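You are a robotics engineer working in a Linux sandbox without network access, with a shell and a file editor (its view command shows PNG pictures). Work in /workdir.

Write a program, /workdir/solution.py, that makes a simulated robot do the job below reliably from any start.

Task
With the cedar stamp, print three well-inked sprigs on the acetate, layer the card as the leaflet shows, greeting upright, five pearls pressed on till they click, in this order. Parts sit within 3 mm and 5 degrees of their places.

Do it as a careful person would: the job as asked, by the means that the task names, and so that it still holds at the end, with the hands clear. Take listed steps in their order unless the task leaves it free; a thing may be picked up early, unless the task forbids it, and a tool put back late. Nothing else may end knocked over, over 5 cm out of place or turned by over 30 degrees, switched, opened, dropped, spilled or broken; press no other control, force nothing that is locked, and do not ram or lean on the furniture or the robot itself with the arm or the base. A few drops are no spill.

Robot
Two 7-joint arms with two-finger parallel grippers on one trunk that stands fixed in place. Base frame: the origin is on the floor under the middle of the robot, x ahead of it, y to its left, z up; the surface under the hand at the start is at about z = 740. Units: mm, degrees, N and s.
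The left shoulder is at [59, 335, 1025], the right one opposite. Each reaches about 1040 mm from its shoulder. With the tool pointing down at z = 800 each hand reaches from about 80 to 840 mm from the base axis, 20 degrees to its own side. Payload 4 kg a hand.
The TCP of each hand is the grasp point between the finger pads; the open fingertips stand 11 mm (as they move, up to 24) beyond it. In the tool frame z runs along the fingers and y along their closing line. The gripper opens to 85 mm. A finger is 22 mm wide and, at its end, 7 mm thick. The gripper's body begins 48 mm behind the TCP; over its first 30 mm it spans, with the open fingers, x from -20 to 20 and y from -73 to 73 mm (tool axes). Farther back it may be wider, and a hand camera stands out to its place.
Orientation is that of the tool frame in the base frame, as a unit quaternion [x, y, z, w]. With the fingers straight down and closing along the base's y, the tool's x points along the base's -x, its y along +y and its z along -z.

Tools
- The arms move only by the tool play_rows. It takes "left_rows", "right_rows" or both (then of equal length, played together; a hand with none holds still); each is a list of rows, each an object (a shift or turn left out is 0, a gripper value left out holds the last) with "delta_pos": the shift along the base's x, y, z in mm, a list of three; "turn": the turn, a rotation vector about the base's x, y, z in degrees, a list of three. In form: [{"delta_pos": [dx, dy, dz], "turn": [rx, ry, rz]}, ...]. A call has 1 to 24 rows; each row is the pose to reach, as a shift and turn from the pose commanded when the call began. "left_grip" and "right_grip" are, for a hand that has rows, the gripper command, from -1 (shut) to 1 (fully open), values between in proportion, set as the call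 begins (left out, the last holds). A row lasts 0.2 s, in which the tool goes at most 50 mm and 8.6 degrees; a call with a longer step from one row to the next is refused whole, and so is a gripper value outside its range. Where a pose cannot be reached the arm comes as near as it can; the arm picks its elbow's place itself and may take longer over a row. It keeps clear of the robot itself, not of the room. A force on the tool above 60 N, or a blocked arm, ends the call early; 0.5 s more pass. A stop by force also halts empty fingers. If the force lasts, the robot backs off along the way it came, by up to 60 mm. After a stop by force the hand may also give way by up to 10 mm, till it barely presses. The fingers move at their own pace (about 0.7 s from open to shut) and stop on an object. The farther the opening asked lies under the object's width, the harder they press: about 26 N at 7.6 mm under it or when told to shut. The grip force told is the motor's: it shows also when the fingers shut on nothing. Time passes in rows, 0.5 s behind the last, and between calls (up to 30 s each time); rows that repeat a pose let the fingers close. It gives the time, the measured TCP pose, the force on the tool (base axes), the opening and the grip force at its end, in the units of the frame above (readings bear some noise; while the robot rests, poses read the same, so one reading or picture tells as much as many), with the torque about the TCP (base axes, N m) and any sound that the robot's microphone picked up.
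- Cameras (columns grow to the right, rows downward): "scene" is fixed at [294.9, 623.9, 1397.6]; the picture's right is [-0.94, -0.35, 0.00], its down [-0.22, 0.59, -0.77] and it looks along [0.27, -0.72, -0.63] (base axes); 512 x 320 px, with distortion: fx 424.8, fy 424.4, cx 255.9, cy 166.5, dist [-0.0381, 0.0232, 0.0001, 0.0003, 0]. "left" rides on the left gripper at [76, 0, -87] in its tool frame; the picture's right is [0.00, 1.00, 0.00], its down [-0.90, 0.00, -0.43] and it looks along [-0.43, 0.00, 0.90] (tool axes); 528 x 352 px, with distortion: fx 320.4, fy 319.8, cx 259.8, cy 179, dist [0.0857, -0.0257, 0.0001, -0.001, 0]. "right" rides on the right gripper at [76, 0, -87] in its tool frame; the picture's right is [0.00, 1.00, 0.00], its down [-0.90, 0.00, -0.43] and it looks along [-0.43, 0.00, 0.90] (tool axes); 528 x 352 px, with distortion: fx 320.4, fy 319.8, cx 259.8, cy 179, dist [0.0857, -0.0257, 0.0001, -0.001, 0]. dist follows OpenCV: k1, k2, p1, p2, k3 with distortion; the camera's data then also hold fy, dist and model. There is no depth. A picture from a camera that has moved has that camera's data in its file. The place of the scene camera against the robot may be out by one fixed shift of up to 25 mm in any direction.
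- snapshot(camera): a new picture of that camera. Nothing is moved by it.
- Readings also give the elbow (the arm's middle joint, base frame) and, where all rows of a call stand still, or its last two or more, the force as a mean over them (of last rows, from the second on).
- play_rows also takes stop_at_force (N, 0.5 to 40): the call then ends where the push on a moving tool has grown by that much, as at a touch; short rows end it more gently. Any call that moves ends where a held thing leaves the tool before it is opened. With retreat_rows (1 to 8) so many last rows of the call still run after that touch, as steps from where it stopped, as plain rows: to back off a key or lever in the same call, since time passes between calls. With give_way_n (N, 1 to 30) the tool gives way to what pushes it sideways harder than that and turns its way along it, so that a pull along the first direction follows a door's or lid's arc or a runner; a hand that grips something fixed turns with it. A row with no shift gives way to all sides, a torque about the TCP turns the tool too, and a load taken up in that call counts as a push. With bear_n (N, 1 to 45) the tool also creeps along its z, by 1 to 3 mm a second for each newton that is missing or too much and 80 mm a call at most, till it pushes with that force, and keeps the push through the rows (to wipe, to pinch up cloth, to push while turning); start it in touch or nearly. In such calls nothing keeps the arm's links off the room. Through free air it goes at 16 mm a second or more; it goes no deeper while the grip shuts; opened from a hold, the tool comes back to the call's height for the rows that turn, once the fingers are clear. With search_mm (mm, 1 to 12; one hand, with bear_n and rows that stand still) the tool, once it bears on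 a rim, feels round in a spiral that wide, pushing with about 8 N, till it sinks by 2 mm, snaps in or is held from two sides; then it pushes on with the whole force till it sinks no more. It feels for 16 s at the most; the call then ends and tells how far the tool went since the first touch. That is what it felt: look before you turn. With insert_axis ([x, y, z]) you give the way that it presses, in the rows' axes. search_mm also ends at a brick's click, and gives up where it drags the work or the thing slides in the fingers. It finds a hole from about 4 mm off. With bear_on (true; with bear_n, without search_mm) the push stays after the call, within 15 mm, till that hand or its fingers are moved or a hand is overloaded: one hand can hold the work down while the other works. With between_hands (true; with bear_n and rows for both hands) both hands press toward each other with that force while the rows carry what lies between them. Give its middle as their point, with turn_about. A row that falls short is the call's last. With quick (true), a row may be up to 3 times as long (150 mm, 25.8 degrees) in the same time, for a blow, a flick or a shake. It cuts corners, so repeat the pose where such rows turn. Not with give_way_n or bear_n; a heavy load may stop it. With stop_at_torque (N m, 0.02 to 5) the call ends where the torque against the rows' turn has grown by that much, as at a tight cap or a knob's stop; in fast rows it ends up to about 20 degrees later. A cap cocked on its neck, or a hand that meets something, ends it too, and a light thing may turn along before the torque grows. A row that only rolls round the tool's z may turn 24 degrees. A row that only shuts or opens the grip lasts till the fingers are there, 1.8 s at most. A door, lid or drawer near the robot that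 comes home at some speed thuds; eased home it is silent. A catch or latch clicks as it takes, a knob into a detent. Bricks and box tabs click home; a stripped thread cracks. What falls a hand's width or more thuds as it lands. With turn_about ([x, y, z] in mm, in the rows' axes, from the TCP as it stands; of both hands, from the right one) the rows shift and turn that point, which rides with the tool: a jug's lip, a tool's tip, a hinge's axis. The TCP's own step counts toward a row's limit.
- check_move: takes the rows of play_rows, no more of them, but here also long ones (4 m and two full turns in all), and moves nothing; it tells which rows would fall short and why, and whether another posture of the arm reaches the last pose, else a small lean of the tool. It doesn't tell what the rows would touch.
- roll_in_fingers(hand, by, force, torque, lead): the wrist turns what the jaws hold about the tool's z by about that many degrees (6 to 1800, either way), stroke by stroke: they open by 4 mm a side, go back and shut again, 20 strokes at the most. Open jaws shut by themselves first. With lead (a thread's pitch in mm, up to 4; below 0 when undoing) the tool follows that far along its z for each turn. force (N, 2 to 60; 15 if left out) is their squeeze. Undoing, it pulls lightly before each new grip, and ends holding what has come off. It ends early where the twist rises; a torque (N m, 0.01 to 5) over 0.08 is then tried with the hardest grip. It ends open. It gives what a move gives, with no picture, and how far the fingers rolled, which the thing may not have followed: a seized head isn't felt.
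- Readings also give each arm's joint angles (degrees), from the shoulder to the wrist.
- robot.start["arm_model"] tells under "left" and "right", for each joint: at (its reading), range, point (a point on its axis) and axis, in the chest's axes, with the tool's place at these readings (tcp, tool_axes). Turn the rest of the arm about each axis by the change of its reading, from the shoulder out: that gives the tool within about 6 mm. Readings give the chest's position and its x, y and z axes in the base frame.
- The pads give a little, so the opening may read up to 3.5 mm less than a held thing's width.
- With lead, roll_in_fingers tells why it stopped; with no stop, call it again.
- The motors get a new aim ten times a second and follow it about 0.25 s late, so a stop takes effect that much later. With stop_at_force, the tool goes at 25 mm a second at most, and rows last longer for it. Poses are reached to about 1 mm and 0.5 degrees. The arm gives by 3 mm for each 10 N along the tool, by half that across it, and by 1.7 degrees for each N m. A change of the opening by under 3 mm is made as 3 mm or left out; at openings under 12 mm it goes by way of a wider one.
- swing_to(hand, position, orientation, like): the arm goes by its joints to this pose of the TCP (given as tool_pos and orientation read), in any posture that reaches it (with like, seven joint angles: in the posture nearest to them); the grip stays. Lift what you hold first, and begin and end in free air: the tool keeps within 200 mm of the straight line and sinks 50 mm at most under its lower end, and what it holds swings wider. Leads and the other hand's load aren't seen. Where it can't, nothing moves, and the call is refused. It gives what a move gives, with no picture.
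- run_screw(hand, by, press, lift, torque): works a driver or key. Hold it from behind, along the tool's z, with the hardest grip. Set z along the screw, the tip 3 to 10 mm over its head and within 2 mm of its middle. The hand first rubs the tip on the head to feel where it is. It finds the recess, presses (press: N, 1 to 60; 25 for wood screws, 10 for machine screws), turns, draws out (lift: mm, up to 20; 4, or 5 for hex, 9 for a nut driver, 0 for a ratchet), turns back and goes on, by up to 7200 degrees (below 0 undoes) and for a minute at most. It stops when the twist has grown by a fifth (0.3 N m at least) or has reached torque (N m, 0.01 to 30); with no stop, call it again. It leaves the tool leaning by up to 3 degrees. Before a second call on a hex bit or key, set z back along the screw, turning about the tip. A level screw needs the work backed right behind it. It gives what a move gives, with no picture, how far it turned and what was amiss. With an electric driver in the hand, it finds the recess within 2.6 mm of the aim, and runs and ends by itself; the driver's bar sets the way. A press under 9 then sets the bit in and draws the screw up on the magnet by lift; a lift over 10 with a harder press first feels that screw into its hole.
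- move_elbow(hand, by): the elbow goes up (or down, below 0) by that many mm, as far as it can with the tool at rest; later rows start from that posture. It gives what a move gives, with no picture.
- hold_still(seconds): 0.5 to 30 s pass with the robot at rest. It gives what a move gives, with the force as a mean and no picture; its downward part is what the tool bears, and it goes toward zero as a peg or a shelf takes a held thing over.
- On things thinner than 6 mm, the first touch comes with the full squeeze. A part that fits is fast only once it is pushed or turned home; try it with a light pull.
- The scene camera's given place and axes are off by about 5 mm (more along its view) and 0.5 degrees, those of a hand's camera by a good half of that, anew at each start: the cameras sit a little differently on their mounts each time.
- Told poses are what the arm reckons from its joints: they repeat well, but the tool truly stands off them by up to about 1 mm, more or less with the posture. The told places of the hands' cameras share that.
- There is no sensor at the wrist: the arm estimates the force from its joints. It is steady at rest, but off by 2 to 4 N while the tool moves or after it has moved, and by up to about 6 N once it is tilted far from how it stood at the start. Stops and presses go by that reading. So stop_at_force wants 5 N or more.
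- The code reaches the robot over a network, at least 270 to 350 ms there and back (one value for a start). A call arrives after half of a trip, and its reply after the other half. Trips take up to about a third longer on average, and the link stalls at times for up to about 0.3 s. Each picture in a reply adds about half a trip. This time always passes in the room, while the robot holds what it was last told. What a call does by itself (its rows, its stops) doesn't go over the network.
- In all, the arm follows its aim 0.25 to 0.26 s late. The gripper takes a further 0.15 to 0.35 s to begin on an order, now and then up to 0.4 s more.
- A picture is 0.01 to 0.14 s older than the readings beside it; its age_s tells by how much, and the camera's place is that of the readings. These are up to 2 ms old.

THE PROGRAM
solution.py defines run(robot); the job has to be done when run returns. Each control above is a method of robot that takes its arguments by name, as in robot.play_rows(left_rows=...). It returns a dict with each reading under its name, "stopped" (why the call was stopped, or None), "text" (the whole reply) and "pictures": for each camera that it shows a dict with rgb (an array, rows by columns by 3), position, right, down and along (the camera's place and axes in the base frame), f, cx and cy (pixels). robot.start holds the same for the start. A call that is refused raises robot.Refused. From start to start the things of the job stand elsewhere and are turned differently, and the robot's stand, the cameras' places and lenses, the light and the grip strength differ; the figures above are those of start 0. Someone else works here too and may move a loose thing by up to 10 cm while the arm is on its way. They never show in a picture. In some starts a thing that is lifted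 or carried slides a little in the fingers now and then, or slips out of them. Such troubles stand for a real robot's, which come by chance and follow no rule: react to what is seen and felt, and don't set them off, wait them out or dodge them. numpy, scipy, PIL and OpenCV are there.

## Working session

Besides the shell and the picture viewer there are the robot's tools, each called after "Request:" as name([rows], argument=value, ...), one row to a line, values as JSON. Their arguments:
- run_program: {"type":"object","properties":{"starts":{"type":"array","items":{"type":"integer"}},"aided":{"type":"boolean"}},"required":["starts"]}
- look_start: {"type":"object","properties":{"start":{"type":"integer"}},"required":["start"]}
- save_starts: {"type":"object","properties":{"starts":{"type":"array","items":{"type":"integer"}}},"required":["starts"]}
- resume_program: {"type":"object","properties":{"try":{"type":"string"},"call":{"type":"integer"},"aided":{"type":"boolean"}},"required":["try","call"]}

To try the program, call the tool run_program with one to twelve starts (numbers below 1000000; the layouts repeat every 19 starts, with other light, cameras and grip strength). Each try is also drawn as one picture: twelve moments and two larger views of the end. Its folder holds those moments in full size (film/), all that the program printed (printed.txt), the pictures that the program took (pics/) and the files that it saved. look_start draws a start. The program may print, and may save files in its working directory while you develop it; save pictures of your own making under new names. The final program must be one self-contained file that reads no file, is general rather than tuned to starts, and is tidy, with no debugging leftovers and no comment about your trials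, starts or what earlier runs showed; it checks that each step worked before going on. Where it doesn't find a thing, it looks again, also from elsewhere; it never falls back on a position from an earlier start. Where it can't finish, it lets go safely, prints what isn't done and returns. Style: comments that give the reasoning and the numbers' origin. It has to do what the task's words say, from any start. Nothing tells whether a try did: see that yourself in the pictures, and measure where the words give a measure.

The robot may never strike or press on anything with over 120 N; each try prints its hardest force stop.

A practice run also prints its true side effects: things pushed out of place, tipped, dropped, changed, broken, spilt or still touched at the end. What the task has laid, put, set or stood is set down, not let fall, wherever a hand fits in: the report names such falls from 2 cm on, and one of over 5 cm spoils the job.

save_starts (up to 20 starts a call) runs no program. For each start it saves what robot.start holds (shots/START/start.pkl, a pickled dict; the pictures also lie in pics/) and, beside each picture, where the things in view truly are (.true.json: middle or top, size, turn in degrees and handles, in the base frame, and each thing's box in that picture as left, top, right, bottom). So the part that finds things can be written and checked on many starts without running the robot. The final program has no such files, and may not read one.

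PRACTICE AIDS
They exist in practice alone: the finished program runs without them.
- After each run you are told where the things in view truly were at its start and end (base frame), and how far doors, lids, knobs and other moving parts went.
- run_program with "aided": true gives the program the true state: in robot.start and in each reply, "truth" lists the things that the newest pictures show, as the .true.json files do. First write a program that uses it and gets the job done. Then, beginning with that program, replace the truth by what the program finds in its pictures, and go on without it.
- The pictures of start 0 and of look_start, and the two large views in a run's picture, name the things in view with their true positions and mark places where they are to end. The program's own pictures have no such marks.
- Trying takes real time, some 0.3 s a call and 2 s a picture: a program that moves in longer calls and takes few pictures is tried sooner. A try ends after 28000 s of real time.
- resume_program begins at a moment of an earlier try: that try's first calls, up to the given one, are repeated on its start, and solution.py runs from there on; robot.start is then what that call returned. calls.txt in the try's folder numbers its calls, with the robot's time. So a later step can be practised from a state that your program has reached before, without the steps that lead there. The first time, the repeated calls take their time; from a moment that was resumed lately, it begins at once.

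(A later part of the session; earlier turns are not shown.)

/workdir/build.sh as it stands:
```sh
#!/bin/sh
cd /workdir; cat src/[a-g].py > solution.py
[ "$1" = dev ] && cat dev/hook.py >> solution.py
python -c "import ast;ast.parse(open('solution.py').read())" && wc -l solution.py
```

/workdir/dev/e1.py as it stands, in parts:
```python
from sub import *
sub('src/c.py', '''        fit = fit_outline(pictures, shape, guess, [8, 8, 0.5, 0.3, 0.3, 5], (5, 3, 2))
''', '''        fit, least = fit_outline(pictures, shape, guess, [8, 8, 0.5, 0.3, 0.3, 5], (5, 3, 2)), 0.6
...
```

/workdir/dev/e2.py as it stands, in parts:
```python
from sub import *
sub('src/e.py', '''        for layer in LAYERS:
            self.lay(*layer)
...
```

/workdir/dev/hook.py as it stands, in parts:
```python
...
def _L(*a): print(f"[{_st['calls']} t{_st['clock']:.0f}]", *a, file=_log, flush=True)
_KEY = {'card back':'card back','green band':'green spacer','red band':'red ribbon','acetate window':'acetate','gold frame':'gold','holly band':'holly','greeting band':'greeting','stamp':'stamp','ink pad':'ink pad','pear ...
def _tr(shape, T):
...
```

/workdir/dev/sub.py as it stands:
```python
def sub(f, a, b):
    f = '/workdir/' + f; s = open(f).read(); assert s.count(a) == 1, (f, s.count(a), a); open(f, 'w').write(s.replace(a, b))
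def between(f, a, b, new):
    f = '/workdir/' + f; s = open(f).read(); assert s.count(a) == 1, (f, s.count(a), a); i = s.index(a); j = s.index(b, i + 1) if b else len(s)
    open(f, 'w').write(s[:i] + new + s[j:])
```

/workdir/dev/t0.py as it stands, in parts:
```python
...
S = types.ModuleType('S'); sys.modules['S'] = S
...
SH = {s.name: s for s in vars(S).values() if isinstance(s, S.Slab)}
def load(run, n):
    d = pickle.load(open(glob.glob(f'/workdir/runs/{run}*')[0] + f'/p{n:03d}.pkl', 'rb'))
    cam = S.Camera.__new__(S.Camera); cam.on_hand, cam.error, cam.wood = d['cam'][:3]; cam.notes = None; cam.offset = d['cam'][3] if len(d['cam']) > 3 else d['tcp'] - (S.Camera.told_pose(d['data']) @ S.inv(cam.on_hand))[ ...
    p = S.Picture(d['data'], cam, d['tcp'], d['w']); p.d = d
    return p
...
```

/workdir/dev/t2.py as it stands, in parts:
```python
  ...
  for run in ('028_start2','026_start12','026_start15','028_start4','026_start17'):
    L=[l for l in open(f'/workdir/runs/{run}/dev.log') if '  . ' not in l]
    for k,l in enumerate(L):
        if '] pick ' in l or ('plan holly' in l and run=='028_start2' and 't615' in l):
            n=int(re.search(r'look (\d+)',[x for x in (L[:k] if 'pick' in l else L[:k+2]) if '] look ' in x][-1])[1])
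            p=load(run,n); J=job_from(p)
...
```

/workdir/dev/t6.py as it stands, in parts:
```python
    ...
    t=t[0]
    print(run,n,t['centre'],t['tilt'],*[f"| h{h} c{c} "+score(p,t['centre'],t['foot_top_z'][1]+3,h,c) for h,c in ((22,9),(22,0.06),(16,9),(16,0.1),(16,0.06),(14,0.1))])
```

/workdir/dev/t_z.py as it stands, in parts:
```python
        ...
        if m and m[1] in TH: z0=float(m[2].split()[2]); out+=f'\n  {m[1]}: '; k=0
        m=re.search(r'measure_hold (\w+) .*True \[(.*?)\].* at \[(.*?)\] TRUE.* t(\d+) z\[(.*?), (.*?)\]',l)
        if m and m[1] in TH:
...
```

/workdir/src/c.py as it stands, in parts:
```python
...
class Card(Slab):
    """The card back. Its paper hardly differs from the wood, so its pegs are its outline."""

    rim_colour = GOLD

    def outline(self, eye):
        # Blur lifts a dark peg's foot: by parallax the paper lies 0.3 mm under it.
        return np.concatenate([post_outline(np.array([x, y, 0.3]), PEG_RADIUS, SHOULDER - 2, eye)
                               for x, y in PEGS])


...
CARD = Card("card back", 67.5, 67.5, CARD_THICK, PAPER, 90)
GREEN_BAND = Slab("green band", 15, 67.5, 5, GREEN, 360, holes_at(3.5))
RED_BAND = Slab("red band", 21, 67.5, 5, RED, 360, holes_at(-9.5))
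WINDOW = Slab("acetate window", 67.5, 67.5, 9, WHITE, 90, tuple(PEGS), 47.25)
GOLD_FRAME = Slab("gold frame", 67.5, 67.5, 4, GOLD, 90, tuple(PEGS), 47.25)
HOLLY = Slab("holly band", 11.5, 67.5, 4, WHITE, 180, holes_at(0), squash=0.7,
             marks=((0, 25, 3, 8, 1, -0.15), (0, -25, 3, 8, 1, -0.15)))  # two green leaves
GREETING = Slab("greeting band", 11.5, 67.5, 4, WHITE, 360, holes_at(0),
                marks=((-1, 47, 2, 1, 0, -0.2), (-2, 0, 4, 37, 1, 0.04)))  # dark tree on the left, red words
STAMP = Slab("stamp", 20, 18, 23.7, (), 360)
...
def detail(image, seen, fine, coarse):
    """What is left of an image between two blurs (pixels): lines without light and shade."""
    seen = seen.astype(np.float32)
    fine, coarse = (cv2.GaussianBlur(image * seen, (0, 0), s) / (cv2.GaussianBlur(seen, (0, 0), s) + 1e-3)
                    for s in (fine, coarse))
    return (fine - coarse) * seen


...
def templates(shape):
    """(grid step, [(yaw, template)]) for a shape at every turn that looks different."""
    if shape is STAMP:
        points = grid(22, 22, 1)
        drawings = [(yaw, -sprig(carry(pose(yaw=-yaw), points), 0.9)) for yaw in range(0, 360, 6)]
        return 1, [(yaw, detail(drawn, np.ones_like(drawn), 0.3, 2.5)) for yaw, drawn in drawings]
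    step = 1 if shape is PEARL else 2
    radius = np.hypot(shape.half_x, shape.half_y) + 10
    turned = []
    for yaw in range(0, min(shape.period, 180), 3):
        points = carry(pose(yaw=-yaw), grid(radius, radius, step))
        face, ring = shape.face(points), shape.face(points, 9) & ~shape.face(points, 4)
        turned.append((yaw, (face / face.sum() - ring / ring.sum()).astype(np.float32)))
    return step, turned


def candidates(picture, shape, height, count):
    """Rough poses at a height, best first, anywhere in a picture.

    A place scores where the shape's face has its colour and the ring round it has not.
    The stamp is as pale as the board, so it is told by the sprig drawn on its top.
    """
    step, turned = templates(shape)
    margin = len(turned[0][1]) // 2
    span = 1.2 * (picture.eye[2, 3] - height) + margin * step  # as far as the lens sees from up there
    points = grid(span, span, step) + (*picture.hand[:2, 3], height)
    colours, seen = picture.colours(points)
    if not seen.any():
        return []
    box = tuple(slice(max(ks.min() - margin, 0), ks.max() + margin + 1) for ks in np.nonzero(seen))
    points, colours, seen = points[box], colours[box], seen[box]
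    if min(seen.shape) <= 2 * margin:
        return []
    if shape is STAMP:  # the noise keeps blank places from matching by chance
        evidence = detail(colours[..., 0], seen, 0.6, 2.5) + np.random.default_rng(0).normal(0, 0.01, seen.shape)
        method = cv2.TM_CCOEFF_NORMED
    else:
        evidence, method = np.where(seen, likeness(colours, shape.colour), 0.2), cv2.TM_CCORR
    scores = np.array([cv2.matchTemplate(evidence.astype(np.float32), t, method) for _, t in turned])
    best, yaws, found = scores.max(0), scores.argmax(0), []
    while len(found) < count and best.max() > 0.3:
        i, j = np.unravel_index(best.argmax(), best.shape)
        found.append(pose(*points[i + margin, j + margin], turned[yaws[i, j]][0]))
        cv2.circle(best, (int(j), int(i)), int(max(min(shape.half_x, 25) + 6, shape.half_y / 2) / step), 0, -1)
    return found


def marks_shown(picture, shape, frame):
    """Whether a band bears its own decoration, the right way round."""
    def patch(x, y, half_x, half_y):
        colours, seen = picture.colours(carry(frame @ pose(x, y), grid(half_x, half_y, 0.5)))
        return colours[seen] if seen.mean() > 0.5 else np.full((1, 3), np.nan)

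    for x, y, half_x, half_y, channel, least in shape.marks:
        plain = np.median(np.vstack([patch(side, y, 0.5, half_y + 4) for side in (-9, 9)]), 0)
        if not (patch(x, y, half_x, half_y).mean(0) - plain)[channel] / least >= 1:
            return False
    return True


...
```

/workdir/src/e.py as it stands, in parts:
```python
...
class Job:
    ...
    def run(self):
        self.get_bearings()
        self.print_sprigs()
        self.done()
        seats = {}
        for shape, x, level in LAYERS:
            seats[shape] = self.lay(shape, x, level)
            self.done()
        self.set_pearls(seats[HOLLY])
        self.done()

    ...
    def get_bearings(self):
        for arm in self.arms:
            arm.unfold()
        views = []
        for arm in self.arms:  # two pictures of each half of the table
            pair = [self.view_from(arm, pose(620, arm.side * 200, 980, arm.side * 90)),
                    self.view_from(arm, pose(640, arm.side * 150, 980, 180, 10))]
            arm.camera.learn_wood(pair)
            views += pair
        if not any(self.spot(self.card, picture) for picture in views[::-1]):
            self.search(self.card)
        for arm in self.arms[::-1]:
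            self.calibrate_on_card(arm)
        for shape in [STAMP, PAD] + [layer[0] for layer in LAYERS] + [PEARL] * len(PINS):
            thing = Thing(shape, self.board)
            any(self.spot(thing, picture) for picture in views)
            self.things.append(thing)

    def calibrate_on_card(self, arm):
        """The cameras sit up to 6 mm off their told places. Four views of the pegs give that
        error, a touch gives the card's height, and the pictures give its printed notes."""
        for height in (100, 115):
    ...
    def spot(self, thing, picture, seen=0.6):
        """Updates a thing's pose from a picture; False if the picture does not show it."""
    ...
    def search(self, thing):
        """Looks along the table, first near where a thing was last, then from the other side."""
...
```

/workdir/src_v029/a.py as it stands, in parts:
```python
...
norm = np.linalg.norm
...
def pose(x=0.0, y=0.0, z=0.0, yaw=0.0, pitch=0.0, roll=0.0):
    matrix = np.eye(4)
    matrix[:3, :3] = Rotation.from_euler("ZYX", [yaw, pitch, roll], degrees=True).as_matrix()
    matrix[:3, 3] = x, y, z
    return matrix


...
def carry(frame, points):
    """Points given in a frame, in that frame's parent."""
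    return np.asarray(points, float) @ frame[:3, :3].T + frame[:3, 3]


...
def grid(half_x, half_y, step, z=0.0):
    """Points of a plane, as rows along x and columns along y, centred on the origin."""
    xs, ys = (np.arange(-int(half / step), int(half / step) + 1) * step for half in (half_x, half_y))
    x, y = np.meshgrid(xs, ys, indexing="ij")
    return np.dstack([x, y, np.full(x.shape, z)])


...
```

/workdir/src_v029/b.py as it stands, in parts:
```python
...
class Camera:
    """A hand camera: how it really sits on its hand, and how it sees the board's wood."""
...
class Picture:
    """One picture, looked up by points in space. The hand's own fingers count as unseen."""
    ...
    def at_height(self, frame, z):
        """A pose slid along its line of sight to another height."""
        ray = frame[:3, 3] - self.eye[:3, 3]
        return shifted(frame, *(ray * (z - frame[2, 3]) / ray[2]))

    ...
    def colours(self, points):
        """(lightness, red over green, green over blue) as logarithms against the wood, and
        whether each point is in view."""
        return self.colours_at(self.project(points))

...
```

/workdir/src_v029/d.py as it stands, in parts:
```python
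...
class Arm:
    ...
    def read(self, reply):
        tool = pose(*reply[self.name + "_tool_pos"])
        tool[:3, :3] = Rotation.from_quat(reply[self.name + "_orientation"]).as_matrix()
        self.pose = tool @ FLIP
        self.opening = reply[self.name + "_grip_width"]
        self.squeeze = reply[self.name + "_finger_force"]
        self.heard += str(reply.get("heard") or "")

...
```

```bash
cd /workdir/dev && sed -i "s/    t=t\[0\]/    t=t[0]\n    if p.camera.wood is None: p.camera.learn_wood([p])/" t6.py && python t6.py
```

```text
031_start1 22 [567.0, 287.0, 768.0] 0 | h22 c9 0.17/0.23 | h22 c0.06 0.39/0.19 | h16 c9 0.48/0.29 | h16 c0.1 0.60/0.26 | h16 c0.06 0.62/0.23 | h14 c0.1 0.67/0.29
031_start1 23 [567.0, 287.0, 768.0] 0 | h22 c9 0.19/0.19 | h22 c0.06 0.39/0.21 | h16 c9 0.50/0.24 | h16 c0.1 0.62/0.26 | h16 c0.06 0.63/0.25 | h14 c0.1 0.68/0.28
031_start1 24 [567.0, 287.0, 768.0] 0 | h22 c9 0.17/0.20 | h22 c0.06 0.38/0.17 | h16 c9 0.44/0.24 | h16 c0.1 0.58/0.20 | h16 c0.06 0.62/0.20 | h14 c0.1 0.65/0.24
031_start1 1 [670.0, 165.0, 758.0] 0 | h22 c9 0.41/0.24 | h22 c0.06 0.44/0.20 | h16 c9 0.67/0.27 | h16 c0.1 0.67/0.26 | h16 c0.06 0.68/0.24 | h14 c0.1 0.75/0.30
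031_start1 2 [670.0, 165.0, 758.0] 0 | h22 c9 0.35/0.25 | h22 c0.06 0.40/0.23 | h16 c9 0.61/0.29 | h16 c0.1 0.61/0.28 | h16 c0.06 0.61/0.26 | h14 c0.1 0.67/0.31
031_start3 1 [670.0, 315.0, 758.0] 0 | h22 c9 0.39/0.18 | h22 c0.06 0.40/0.16 | h16 c9 0.59/0.23 | h16 c0.1 0.59/0.20 | h16 c0.06 0.60/0.20 | h14 c0.1 0.66/0.24
031_start5 2 [670.0, 315.0, 758.0] 0 | h22 c9 0.37/0.17 | h22 c0.06 0.39/0.17 | h16 c9 0.57/0.22 | h16 c0.1 0.58/0.22 | h16 c0.06 0.59/0.22 | h14 c0.1 0.64/0.24
031_start7 1 [670.0, 165.0, 758.0] 0 | h22 c9 0.34/0.25 | h22 c0.06 0.38/0.22 | h16 c9 0.60/0.29 | h16 c0.1 0.60/0.27 | h16 c0.06 0.61/0.25 | h14 c0.1 0.69/0.30
030_start4 2 [670.0, 165.0, 758.0] 0 | h22 c9 0.35/0.23 | h22 c0.06 0.40/0.21 | h16 c9 0.63/0.26 | h16 c0.1 0.63/0.25 | h16 c0.06 0.65/0.25 | h14 c0.1 0.72/0.28
030_start8 1 [670.0, 265.0, 758.0] 0 | h22 c9 0.45/0.18 | h22 c0.06 0.46/0.17 | h16 c9 0.67/0.23 | h16 c0.1 0.68/0.21 | h16 c0.06 0.68/0.21 | h14 c0.1 0.74/0.25
030_start10 2 [670.0, 215.0, 758.0] 0 | h22 c9 0.29/0.24 | h22 c0.06 0.31/0.24 | h16 c9 0.50/0.28 | h16 c0.1 0.50/0.28 | h16 c0.06 0.51/0.27 | h14 c0.1 0.58/0.32
031_start5 15 [670.0, 315.0, 758.0] 0 | h22 c9 0.36/0.22 | h22 c0.06 0.38/0.19 | h16 c9 0.58/0.23 | h16 c0.1 0.58/0.23 | h16 c0.06 0.60/0.23 | h14 c0.1 0.68/0.24
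031_start5 27 [563.0, 280.0, 759.0] 0 | h22 c9 0.30/0.19 | h22 c0.06 0.34/0.17 | h16 c9 0.48/0.23 | h16 c0.1 0.49/0.21 | h16 c0.06 0.51/0.21 | h14 c0.1 0.57/0.24
031_start5 31 [563.0, 280.0, 759.0] 0 | h22 c9 0.31/0.19 | h22 c0.06 0.34/0.17 | h16 c9 0.47/0.22 | h16 c0.1 0.48/0.21 | h16 c0.06 0.50/0.22 | h14 c0.1 0.56/0.25
031_start5 37 [659.0, 328.0, 758.0] 0 | h22 c9 0.30/0.26 | h22 c0.06 0.38/0.24 | h16 c9 0.60/0.30 | h16 c0.1 0.60/0.30 | h16 c0.06 0.62/0.28 | h14 c0.1 0.69/0.34
031_start7 20 [564.0, 131.0, 759.0] 0 | h22 c9 0.30/0.21 | h22 c0.06 0.37/0.20 | h16 c9 0.55/0.23 | h16 c0.1 0.56/0.22 | h16 c0.06 0.56/0.24 | h14 c0.1 0.62/0.25
031_start7 22 [564.0, 131.0, 759.0] 0 | h22 c9 0.33/0.21 | h22 c0.06 0.41/0.18 | h16 c9 0.61/0.24 | h16 c0.1 0.62/0.21 | h16 c0.06 0.62/0.23 | h14 c0.1 0.69/0.26
031_start7 27 [671.0, 165.0, 758.0] 0 | h22 c9 0.41/0.20 | h22 c0.06 0.40/0.17 | h16 c9 0.61/0.23 | h16 c0.1 0.62/0.22 | h16 c0.06 0.62/0.20 | h14 c0.1 0.70/0.25
031_start7 35 [635.0, 205.0, 758.0] 0 | h22 c9 0.39/0.23 | h22 c0.06 0.39/0.18 | h16 c9 0.59/0.26 | h16 c0.1 0.60/0.23 | h16 c0.06 0.62/0.21 | h14 c0.1 0.67/0.25
031_start3 15 [705.0, 331.0, 758.0] 0 | h22 c9 0.45/0.19 | h22 c0.06 0.43/0.16 | h16 c9 0.62/0.23 | h16 c0.1 0.62/0.22 | h16 c0.06 0.61/0.21 | h14 c0.1 0.68/0.25
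031_start3 23 [562.0, 280.0, 759.0] 0 | h22 c9 0.34/0.21 | h22 c0.06 0.43/0.20 | h16 c9 0.62/0.25 | h16 c0.1 0.63/0.23 | h16 c0.06 0.62/0.23 | h14 c0.1 0.69/0.26
031_start3 26 [564.0, 278.0, 759.0] 0 | h22 c9 0.33/0.21 | h22 c0.06 0.41/0.17 | h16 c9 0.62/0.28 | h16 c0.1 0.63/0.23 | h16 c0.06 0.62/0.21 | h14 c0.1 0.70/0.26
031_start3 29 [637.0, 304.0, 758.0] 0 | h22 c9 0.42/0.20 | h22 c0.06 0.42/0.20 | h16 c9 0.62/0.27 | h16 c0.1 0.64/0.24 | h16 c0.06 0.64/0.23 | h14 c0.1 0.70/0.28
```

```bash
cd /workdir/dev && cat > e3.py <<'EOF'
from sub import *
sub('src/c.py', "        points = grid(22, 22, 1)\n", "        points = grid(14, 14, 1)  # within the top at any turn\n")
sub('src/c.py', '''    if shape is STAMP:  # the noise keeps blank places from matching by chance
        evidence = detail(colours[..., 0], seen, 0.6, 2.5) + np.random.default_rng(0).normal(0, 0.01, seen.shape)
''', '''    if shape is STAMP:  # hard edges are clipped, and noise keeps blank places from matching by chance
        evidence = detail(colours[..., 0], seen, 0.6, 2.5).clip(-0.1, 0.1)
        evidence = evidence + np.random.default_rng(0).normal(0, 0.01, seen.shape)
''')
EOF
python e3.py && ls -d ../runs/0[12]* | tr '\n' ' ' && cat > t7.py <<'EOF'
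from t2 import *
import inspect, collections
src=open('/workdir/src/c.py').read(); i=src.index('def candidates('); j=src.index('def marks_shown')
exec(src[i:j].replace("found.append(pose(*points[i + margin, j + margin], turned[yaws[i, j]][0]))","found.append((pose(*points[i + margin, j + margin], turned[yaws[i, j]][0]),best.max()))").replace('def candidates','def cands').replace('> 0.3:','> 0.1:'),S.__dict__)
KEY = {'card back':'card back','green band':'green spacer','red band':'red ribbon','acetate window':'acetate','gold frame':'gold','holly band':'holly','greeting band':'greeting','stamp':'stamp','ink pad':'ink pad','pearl':'pearl'}
res=collections.defaultdict(list)
runs={}
for d in sorted(glob.glob('/workdir/runs/0[23]*')):
    if glob.glob(d+'/p013.pkl') and 'resum' not in d: runs[d.split('start')[-1]]=d.split('/')[-1]
for st,run in runs.items():
    ps=[load(run+'/',n) if 0 else None for n in ()]
    def ld(n):
        d=pickle.load(open(f'/workdir/runs/{run}/p{n:03d}.pkl','rb'))
        cam = S.Camera.__new__(S.Camera); cam.on_hand, cam.error, cam.wood, cam.offset = d['cam']; p = S.Picture(d['data'], cam, d['tcp'], d['w']); p.d=d; return p
    ps=[ld(n) for n in (1,2,3,4)]; cams={}
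    for n in range(5,14): q=ld(n); cams[q.d['arm']]=q.camera
    for p in ps: p.camera=cams[p.d['arm']]
    if not ps[0].d['truth']: continue
    for name,key in KEY.items():
        sh=SH[name]; best={}
        for p in ps:
            for t in p.d['truth']:
                if key in t['name']:
                    h=746+(8 if name=='pearl' else sh.thick+3)
                    if not hasattr(p,'c'+name): setattr(p,'c'+name,S.cands(p,sh,h,14))
                    z=t['centre'][2] if name=='pearl' else 751 if name=='card back' else min(t['foot_top_z'][1],t['foot_top_z'][0]+sh.thick)
                    for r,(c,s) in enumerate(getattr(p,'c'+name)):
                        if np.linalg.norm(p.at_height(c,z)[:2,3]-t['centre'][:2])<10:
                            k=tuple(t['centre'][:2]); best[k]=max(best.get(k,(0,0)),(round(float(s),2),r)); break
                    best.setdefault(tuple(t['centre'][:2]),(0,99))
        res[name]+=[(b,st) for b in best.values()]
for n,r in res.items(): print(n,len(r),sorted(r)[:6],'maxrank',max(b[1] for b,_ in r))
EOF
time python t7.py
```

```text
../runs/010_start18 ../runs/010_start2 ../runs/010_start6 ../runs/011_start0 ../runs/012_start0 ../runs/013_start0 ../runs/014_start0 ../runs/015_start0 ../runs/016_start0 ../runs/016_start1 ../runs/016_start2 ../runs/016_start3 ../runs/017_start1 ../runs/017_start2 ../runs/018_start1 ../runs/019_start1 ../runs/019_start2 ../runs/019_start3 ../runs/019_start4 ../runs/020_start2 ../runs/020_start5 ../runs/020_start6 ../runs/020_start7 ../runs/020_start8 ../runs/020_start9 ../runs/021_start7 ../runs/022_start3 ../runs/023_start3 ../runs/024_start3 ../runs/025_start10 ../runs/025_start11 ../runs/026_start12 ../runs/026_start13 ../runs/026_start14 ../runs/026_start15 ../runs/026_start16 ../runs/026_start17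 ../runs/027_start10 ../runs/027_start12 ../runs/028_start0 ../runs/028_start2 ../runs/028_start4 ../runs/028_start8 ../runs/029_start15 ../runs/029_start2 ../runs/029_start21 ../runs/029_start4 Traceback (most recent call last):
  File "/workdir/dev/t7.py", line 15, in <module>
    ps=[ld(n) for n in (1,2,3,4)]; cams={}
        ~~^^^
  File "/workdir/dev/t7.py", line 14, in ld
    cam = S.Camera.__new__(S.Camera); cam.on_hand, cam.error, cam.wood, cam.offset = d['cam']; p = S.Picture(d['data'], cam, d['tcp'], d['w']); p.d=d; return p
                                      ^^^^^^^^^^^^^^^^^^^^^^^^^^^^^^^^^^^^^^^^^^^^
ValueError: not enough values to unpack (expected 4, got 3)

real	0m15.218s
user	0m14.282s
sys	0m1.473s
```

```bash
cd /workdir/dev && sed -i "s/cam.on_hand, cam.error, cam.wood, cam.offset = d\['cam'\];/cam.on_hand, cam.error, cam.wood, cam.offset = (*d['cam'],np.zeros(3))[:4];/" t7.py && time python t7.py
```

```text
card back 19 [((0.88, 0), '2'), ((0.88, 0), '3'), ((0.88, 0), '5'), ((0.89, 0), '0'), ((0.89, 0), '10'), ((0.89, 0), '12')] maxrank 0
green band 19 [((0.92, 0), '1'), ((0.96, 0), '0'), ((0.96, 0), '14'), ((0.98, 0), '10'), ((0.98, 0), '12'), ((0.98, 0), '17')] maxrank 0
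red band 19 [((1.0, 0), '0'), ((1.0, 0), '1'), ((1.0, 0), '10'), ((1.0, 0), '11'), ((1.0, 0), '12'), ((1.0, 0), '13')] maxrank 0
acetate window 19 [((0.81, 0), '17'), ((0.81, 0), '4'), ((0.81, 0), '7'), ((0.82, 0), '0'), ((0.82, 0), '12'), ((0.82, 0), '6')] maxrank 0
gold frame 19 [((0.88, 0), '6'), ((0.92, 0), '0'), ((0.93, 0), '9'), ((0.94, 0), '17'), ((0.94, 0), '7'), ((0.96, 0), '1')] maxrank 0
holly band 19 [((0.67, 1), '0'), ((0.69, 2), '6'), ((0.69, 2), '8'), ((0.7, 0), '5'), ((0.7, 1), '3'), ((0.7, 1), '4')] maxrank 2
greeting band 19 [((0.26, 8), '8'), ((0.27, 7), '11'), ((0.27, 7), '12'), ((0.27, 8), '6'), ((0.48, 5), '10'), ((0.5, 4), '13')] maxrank 8
stamp 19 [((0.63, 0), '0'), ((0.63, 0), '2'), ((0.65, 0), '10'), ((0.65, 0), '11'), ((0.65, 0), '21'), ((0.66, 0), '5')] maxrank 0
ink pad 19 [((0.95, 0), '0'), ((0.95, 0), '10'), ((0.95, 0), '9'), ((0.96, 0), '13'), ((0.96, 0), '15'), ((0.96, 0), '6')] maxrank 0
pearl 95 [((0.37, 4), '12'), ((0.95, 4), '10'), ((0.96, 1), '10'), ((0.96, 3), '15'), ((0.96, 4), '4'), ((0.96, 4), '8')] maxrank 4
real	2m1.449s
user	1m55.433s
sys	0m9.821s
```

```bash
cd /workdir/dev && cat > t8.py <<'EOF'
from t2 import *
src=open('/workdir/src/c.py').read(); i=src.index('def candidates('); j=src.index('def marks_shown')
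exec(src[i:j].replace("found.append(pose(*points[i + margin, j + margin], turned[yaws[i, j]][0]))","found.append((pose(*points[i + margin, j + margin], turned[yaws[i, j]][0]),best.max()))").replace('def candidates','def cands').replace('> 0.3:','> 0.1:'),S.__dict__)
def marks(picture, shape, frame):
    def patch(x, y, half_x, half_y):
        colours, seen = picture.colours(S.carry(frame @ S.pose(x, y), S.grid(half_x, half_y, 0.5)))
        return colours[seen] if seen.mean() > 0.5 else np.full((1, 3), np.nan)
    out=[]
    for x, y, half_x, half_y, channel, least in shape.marks:
        plain = np.median(np.vstack([patch(side, y, 0.5, half_y + 4) for side in (-9, 9)]), 0)
        out.append((patch(x, y, half_x, half_y).mean(0) - plain)[channel] / least)
    return np.array(out), plain
runs={}
for d in sorted(glob.glob('/workdir/runs/0[23]*')):
    if 'pick greeting' in open(d+'/dev.log').read() and 'get_bearings' in open(d+'/dev.log').read(): runs[d.split('start')[-1]]=d.split('/')[-1]
for st,run in runs.items():
    L=[l for l in open(f'/workdir/runs/{run}/dev.log') if '  . ' not in l]
    for name in ('greeting band','holly band'):
      s=f'{st:>3} {name[:5]}'
      for k,l in enumerate(L):
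        if f'spot {name} True' in l:
            n=int(re.search(r'look (\d+)',[x for x in L[:k] if '] look ' in x][-1])[1])
            if n<20: continue
            d=pickle.load(open(f'/workdir/runs/{run}/p{n:03d}.pkl','rb'))
            cam = S.Camera.__new__(S.Camera); cam.on_hand, cam.error, cam.wood, cam.offset = (*d['cam'],np.zeros(3))[:4]; p = S.Picture(d['data'], cam, d['tcp'], d['w'])
            T=S.pose(*np.array(re.search(r'True \[(.*?)\]',l)[1].split(),float)); sh=SH[name]
            sc=[(round(float(s_),2),r) for r,(c,s_) in enumerate(S.cands(p,sh,753,8)) if np.linalg.norm(p.at_height(c,T[2,3])[:2,3]-T[:2,3])<10]
            m,plain=marks(p,sh,T)
            s+=f' | {sc[:1]} {m} flip {marks(p,sh,T@S.pose(yaw=180))[0]} {plain}'
      print(s)
EOF
time python t8.py
```

```text
Traceback (most recent call last):
  File "/workdir/dev/t8.py", line 15, in <module>
    if 'pick greeting' in open(d+'/dev.log').read() and 'get_bearings' in open(d+'/dev.log').read(): runs[d.split('start')[-1]]=d.split('/')[-1]
                          ~~~~^^^^^^^^^^^^^^
FileNotFoundError: [Errno 2] No such file or directory: '/workdir/runs/021_start7/dev.log'

real	0m0.350s
user	0m0.520s
sys	0m0.016s
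```

```bash
cd /workdir/dev && sed -i "s#glob.glob('/workdir/runs/0\[23\]\*')):#glob.glob('/workdir/runs/0[23]*/dev.log')):\n    d=d[:-8]#" t8.py && time python t8.py
```

```text
  2 greet | [(0.81, 0)] [4.16 2.9 ] flip [-0.01  1.63] [ 0.31 -0.1  -0.15]
  2 holly | [(0.68, 0)] [3.87 3.63] flip [3.63 3.87] [ 0.34 -0.13 -0.26]
  5 greet | [(0.81, 0)] [4.19 3.03] flip [-0.02  1.86] [ 0.33 -0.1  -0.15] | [(0.84, 0)] [2.93 2.31] flip [-0.05  1.01] [ 0.31 -0.09 -0.14] | [(0.83, 0)] [3.67 2.87] flip [-0.05  1.23] [ 0.41 -0.1  -0.15]
  5 holly | [(0.69, 0)] [4.24 4.  ] flip [4.   4.24] [ 0.46 -0.13 -0.25]
  6 greet | [(0.8, 0)] [4.15 3.4 ] flip [-0.05  1.68] [ 0.33 -0.09 -0.14] | [(0.8, 0)] [4.6  4.18] flip [-0.04  1.92] [ 0.4  -0.1  -0.15]
  6 holly | [(0.66, 0)] [4.12 4.15] flip [4.15 4.12] [ 0.39 -0.13 -0.25] | [(0.69, 1)] [4.11 3.91] flip [3.91 4.11] [ 0.4  -0.13 -0.25] | [(0.69, 0)] [4.05 4.2 ] flip [4.2  4.05] [ 0.39 -0.13 -0.25]
  7 greet | [(0.81, 0)] [4.9  3.68] flip [0.02 2.28] [ 0.34 -0.11 -0.15]
  7 holly | [(0.71, 0)] [4.26 3.82] flip [3.82 4.26] [ 0.26 -0.12 -0.24]
  8 greet | [(0.8, 0)] [4.41 3.43] flip [0.08 1.88] [ 0.31 -0.09 -0.13] | [(0.79, 0)] [5.07 4.29] flip [0.02 2.46] [ 0.29 -0.1  -0.14] | [(0.8, 0)] [4.39 3.42] flip [0.04 1.86] [ 0.3  -0.09 -0.13] | [(0.79, 0)] [4.99 4.37] flip [0.01 2.48] [ 0.28 -0.1  -0.14]
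  8 holly | [(0.69, 0)] [4.07 4.24] flip [4.24 4.07] [ 0.34 -0.13 -0.24] | [(0.62, 1)] [4.45 4.15] flip [4.15 4.45] [ 0.39 -0.14 -0.24] | [(0.61, 0)] [4.18 4.12] flip [4.12 4.18] [ 0.33 -0.13 -0.25]
  9 greet | [(0.84, 0)] [2.66 2.3 ] flip [-0.05  1.44] [ 0.18 -0.09 -0.14] | [(0.8, 0)] [3.23 3.53] flip [-0.01  2.25] [ 0.17 -0.11 -0.14]
  9 holly | [(0.72, 0)] [4.83 4.54] flip [4.54 4.83] [ 0.32 -0.12 -0.23] | [(0.6, 0)] [4.25 3.79] flip [3.79 4.25] [ 0.39 -0.13 -0.24]
 12 greet | [(0.82, 0)] [3.93 2.95] flip [-0.02  1.58] [ 0.32 -0.09 -0.14] | [(0.8, 0)] [4.61 3.88] flip [-0.04  2.2 ] [ 0.37 -0.1  -0.14]
 12 holly | [(0.74, 0)] [4.02 4.47] flip [4.47 4.02] [ 0.3  -0.13 -0.24] | [(0.72, 0)] [3.59 3.61] flip [3.61 3.59] [ 0.42 -0.13 -0.24] | [(0.71, 0)] [4.1  4.37] flip [4.37 4.1 ] [ 0.39 -0.13 -0.24]
 13 greet | [(0.83, 0)] [4.1  2.33] flip [-0.01  1.23] [ 0.19 -0.09 -0.13] | [(0.8, 0)] [4.72 3.73] flip [0.02 2.1 ] [ 0.28 -0.11 -0.14]
 13 holly | [(0.7, 0)] [5.08 5.02] flip [5.02 5.08] [ 0.26 -0.13 -0.24]
 14 greet | [(0.82, 0)] [4.14 2.99] flip [-0.03  1.67] [ 0.46 -0.1  -0.14]
 14 holly | [(0.69, 0)] [3.83 3.95] flip [3.95 3.83] [ 0.53 -0.13 -0.25]
 15 greet | [(0.82, 0)] [4.52 2.57] flip [0.03 1.38] [ 0.24 -0.09 -0.13] | [(0.81, 0)] [4.47 3.2 ] flip [-0.02  1.86] [ 0.28 -0.11 -0.14]
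 15 holly | [(0.7, 0)] [3.89 3.75] flip [3.75 3.89] [ 0.21 -0.13 -0.24]
 16 greet | [(0.82, 0)] [4.03 2.35] flip [0.06 1.19] [ 0.26 -0.09 -0.12] | [(0.81, 0)] [4.72 3.59] flip [-0.04  2.02] [ 0.32 -0.11 -0.15]
 16 holly | [(0.7, 0)] [4.59 3.88] flip [3.88 4.59] [ 0.13 -0.12 -0.23]
 17 greet | [(0.79, 0)] [4.77 4.08] flip [-0.05  2.36] [ 0.21 -0.1  -0.13]
 17 holly | [(0.7, 0)] [3.86 3.63] flip [3.63 3.86] [ 0.26 -0.13 -0.24]
 10 greet | [(0.79, 0)] [4.75 3.36] flip [0.  1.8] [ 0.21 -0.09 -0.13] | [(0.82, 0)] [4.16 3.03] flip [-0.02  1.73] [ 0.35 -0.1  -0.14]
 10 holly | [(0.69, 0)] [5.14 5.12] flip [5.12 5.14] [ 0.24 -0.13 -0.24]
  0 greet | [(0.83, 0)] [4.08 2.9 ] flip [-0.    1.66] [ 0.35 -0.11 -0.15] | [(0.79, 0)] [5.01 3.61] flip [-0.04  1.97] [ 0.33 -0.1  -0.15] | [(0.84, 0)] [4.08 2.9 ] flip [-0.03  1.66] [ 0.28 -0.11 -0.15]
  0 holly | [(0.68, 0)] [3.99 3.74] flip [3.74 3.99] [ 0.34 -0.13 -0.25] | [(0.67, 1)] [3.88 3.9 ] flip [3.9  3.88] [ 0.39 -0.13 -0.25] | [(0.68, 0)] [4.01 3.72] flip [3.72 4.01] [ 0.37 -0.13 -0.25]
 21 greet | [(0.8, 0)] [4.55 3.5 ] flip [-0.02  1.98] [ 0.4  -0.1  -0.15]
 21 holly | [(0.68, 0)] [4.12 3.83] flip [3.83 4.12] [ 0.36 -0.13 -0.25]
  4 greet | [(0.82, 0)] [4.78 3.53] flip [-0.11  2.01] [ 0.35 -0.11 -0.15] | [(0.83, 0)] [4.16 2.45] flip [-0.03  1.26] [ 0.2  -0.09 -0.14] | [(0.81, 0)] [4.82 3.57] flip [-0.06  2.03] [ 0.31 -0.11 -0.15]
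  4 holly | [(0.71, 0)] [4.05 3.7 ] flip [3.7  4.05] [ 0.16 -0.13 -0.24]
real	0m4.456s
user	0m4.471s
sys	0m0.183s
```

```bash
cd /workdir/dev && cat > e4.py <<'EOF'
from sub import *
sub('src/e.py', '''            any(self.spot(thing, picture) for picture in views)
            self.things.append(thing)
''', '''            self.things.append(thing)
            if not any(self.spot(thing, picture) for picture in views):
                with contextlib.suppress(Trouble):  # it may come into view once others are gone
                    self.search(thing)
''')
EOF
python e4.py && cd .. && ./build.sh dev
```

```text
1664 solution.py
```

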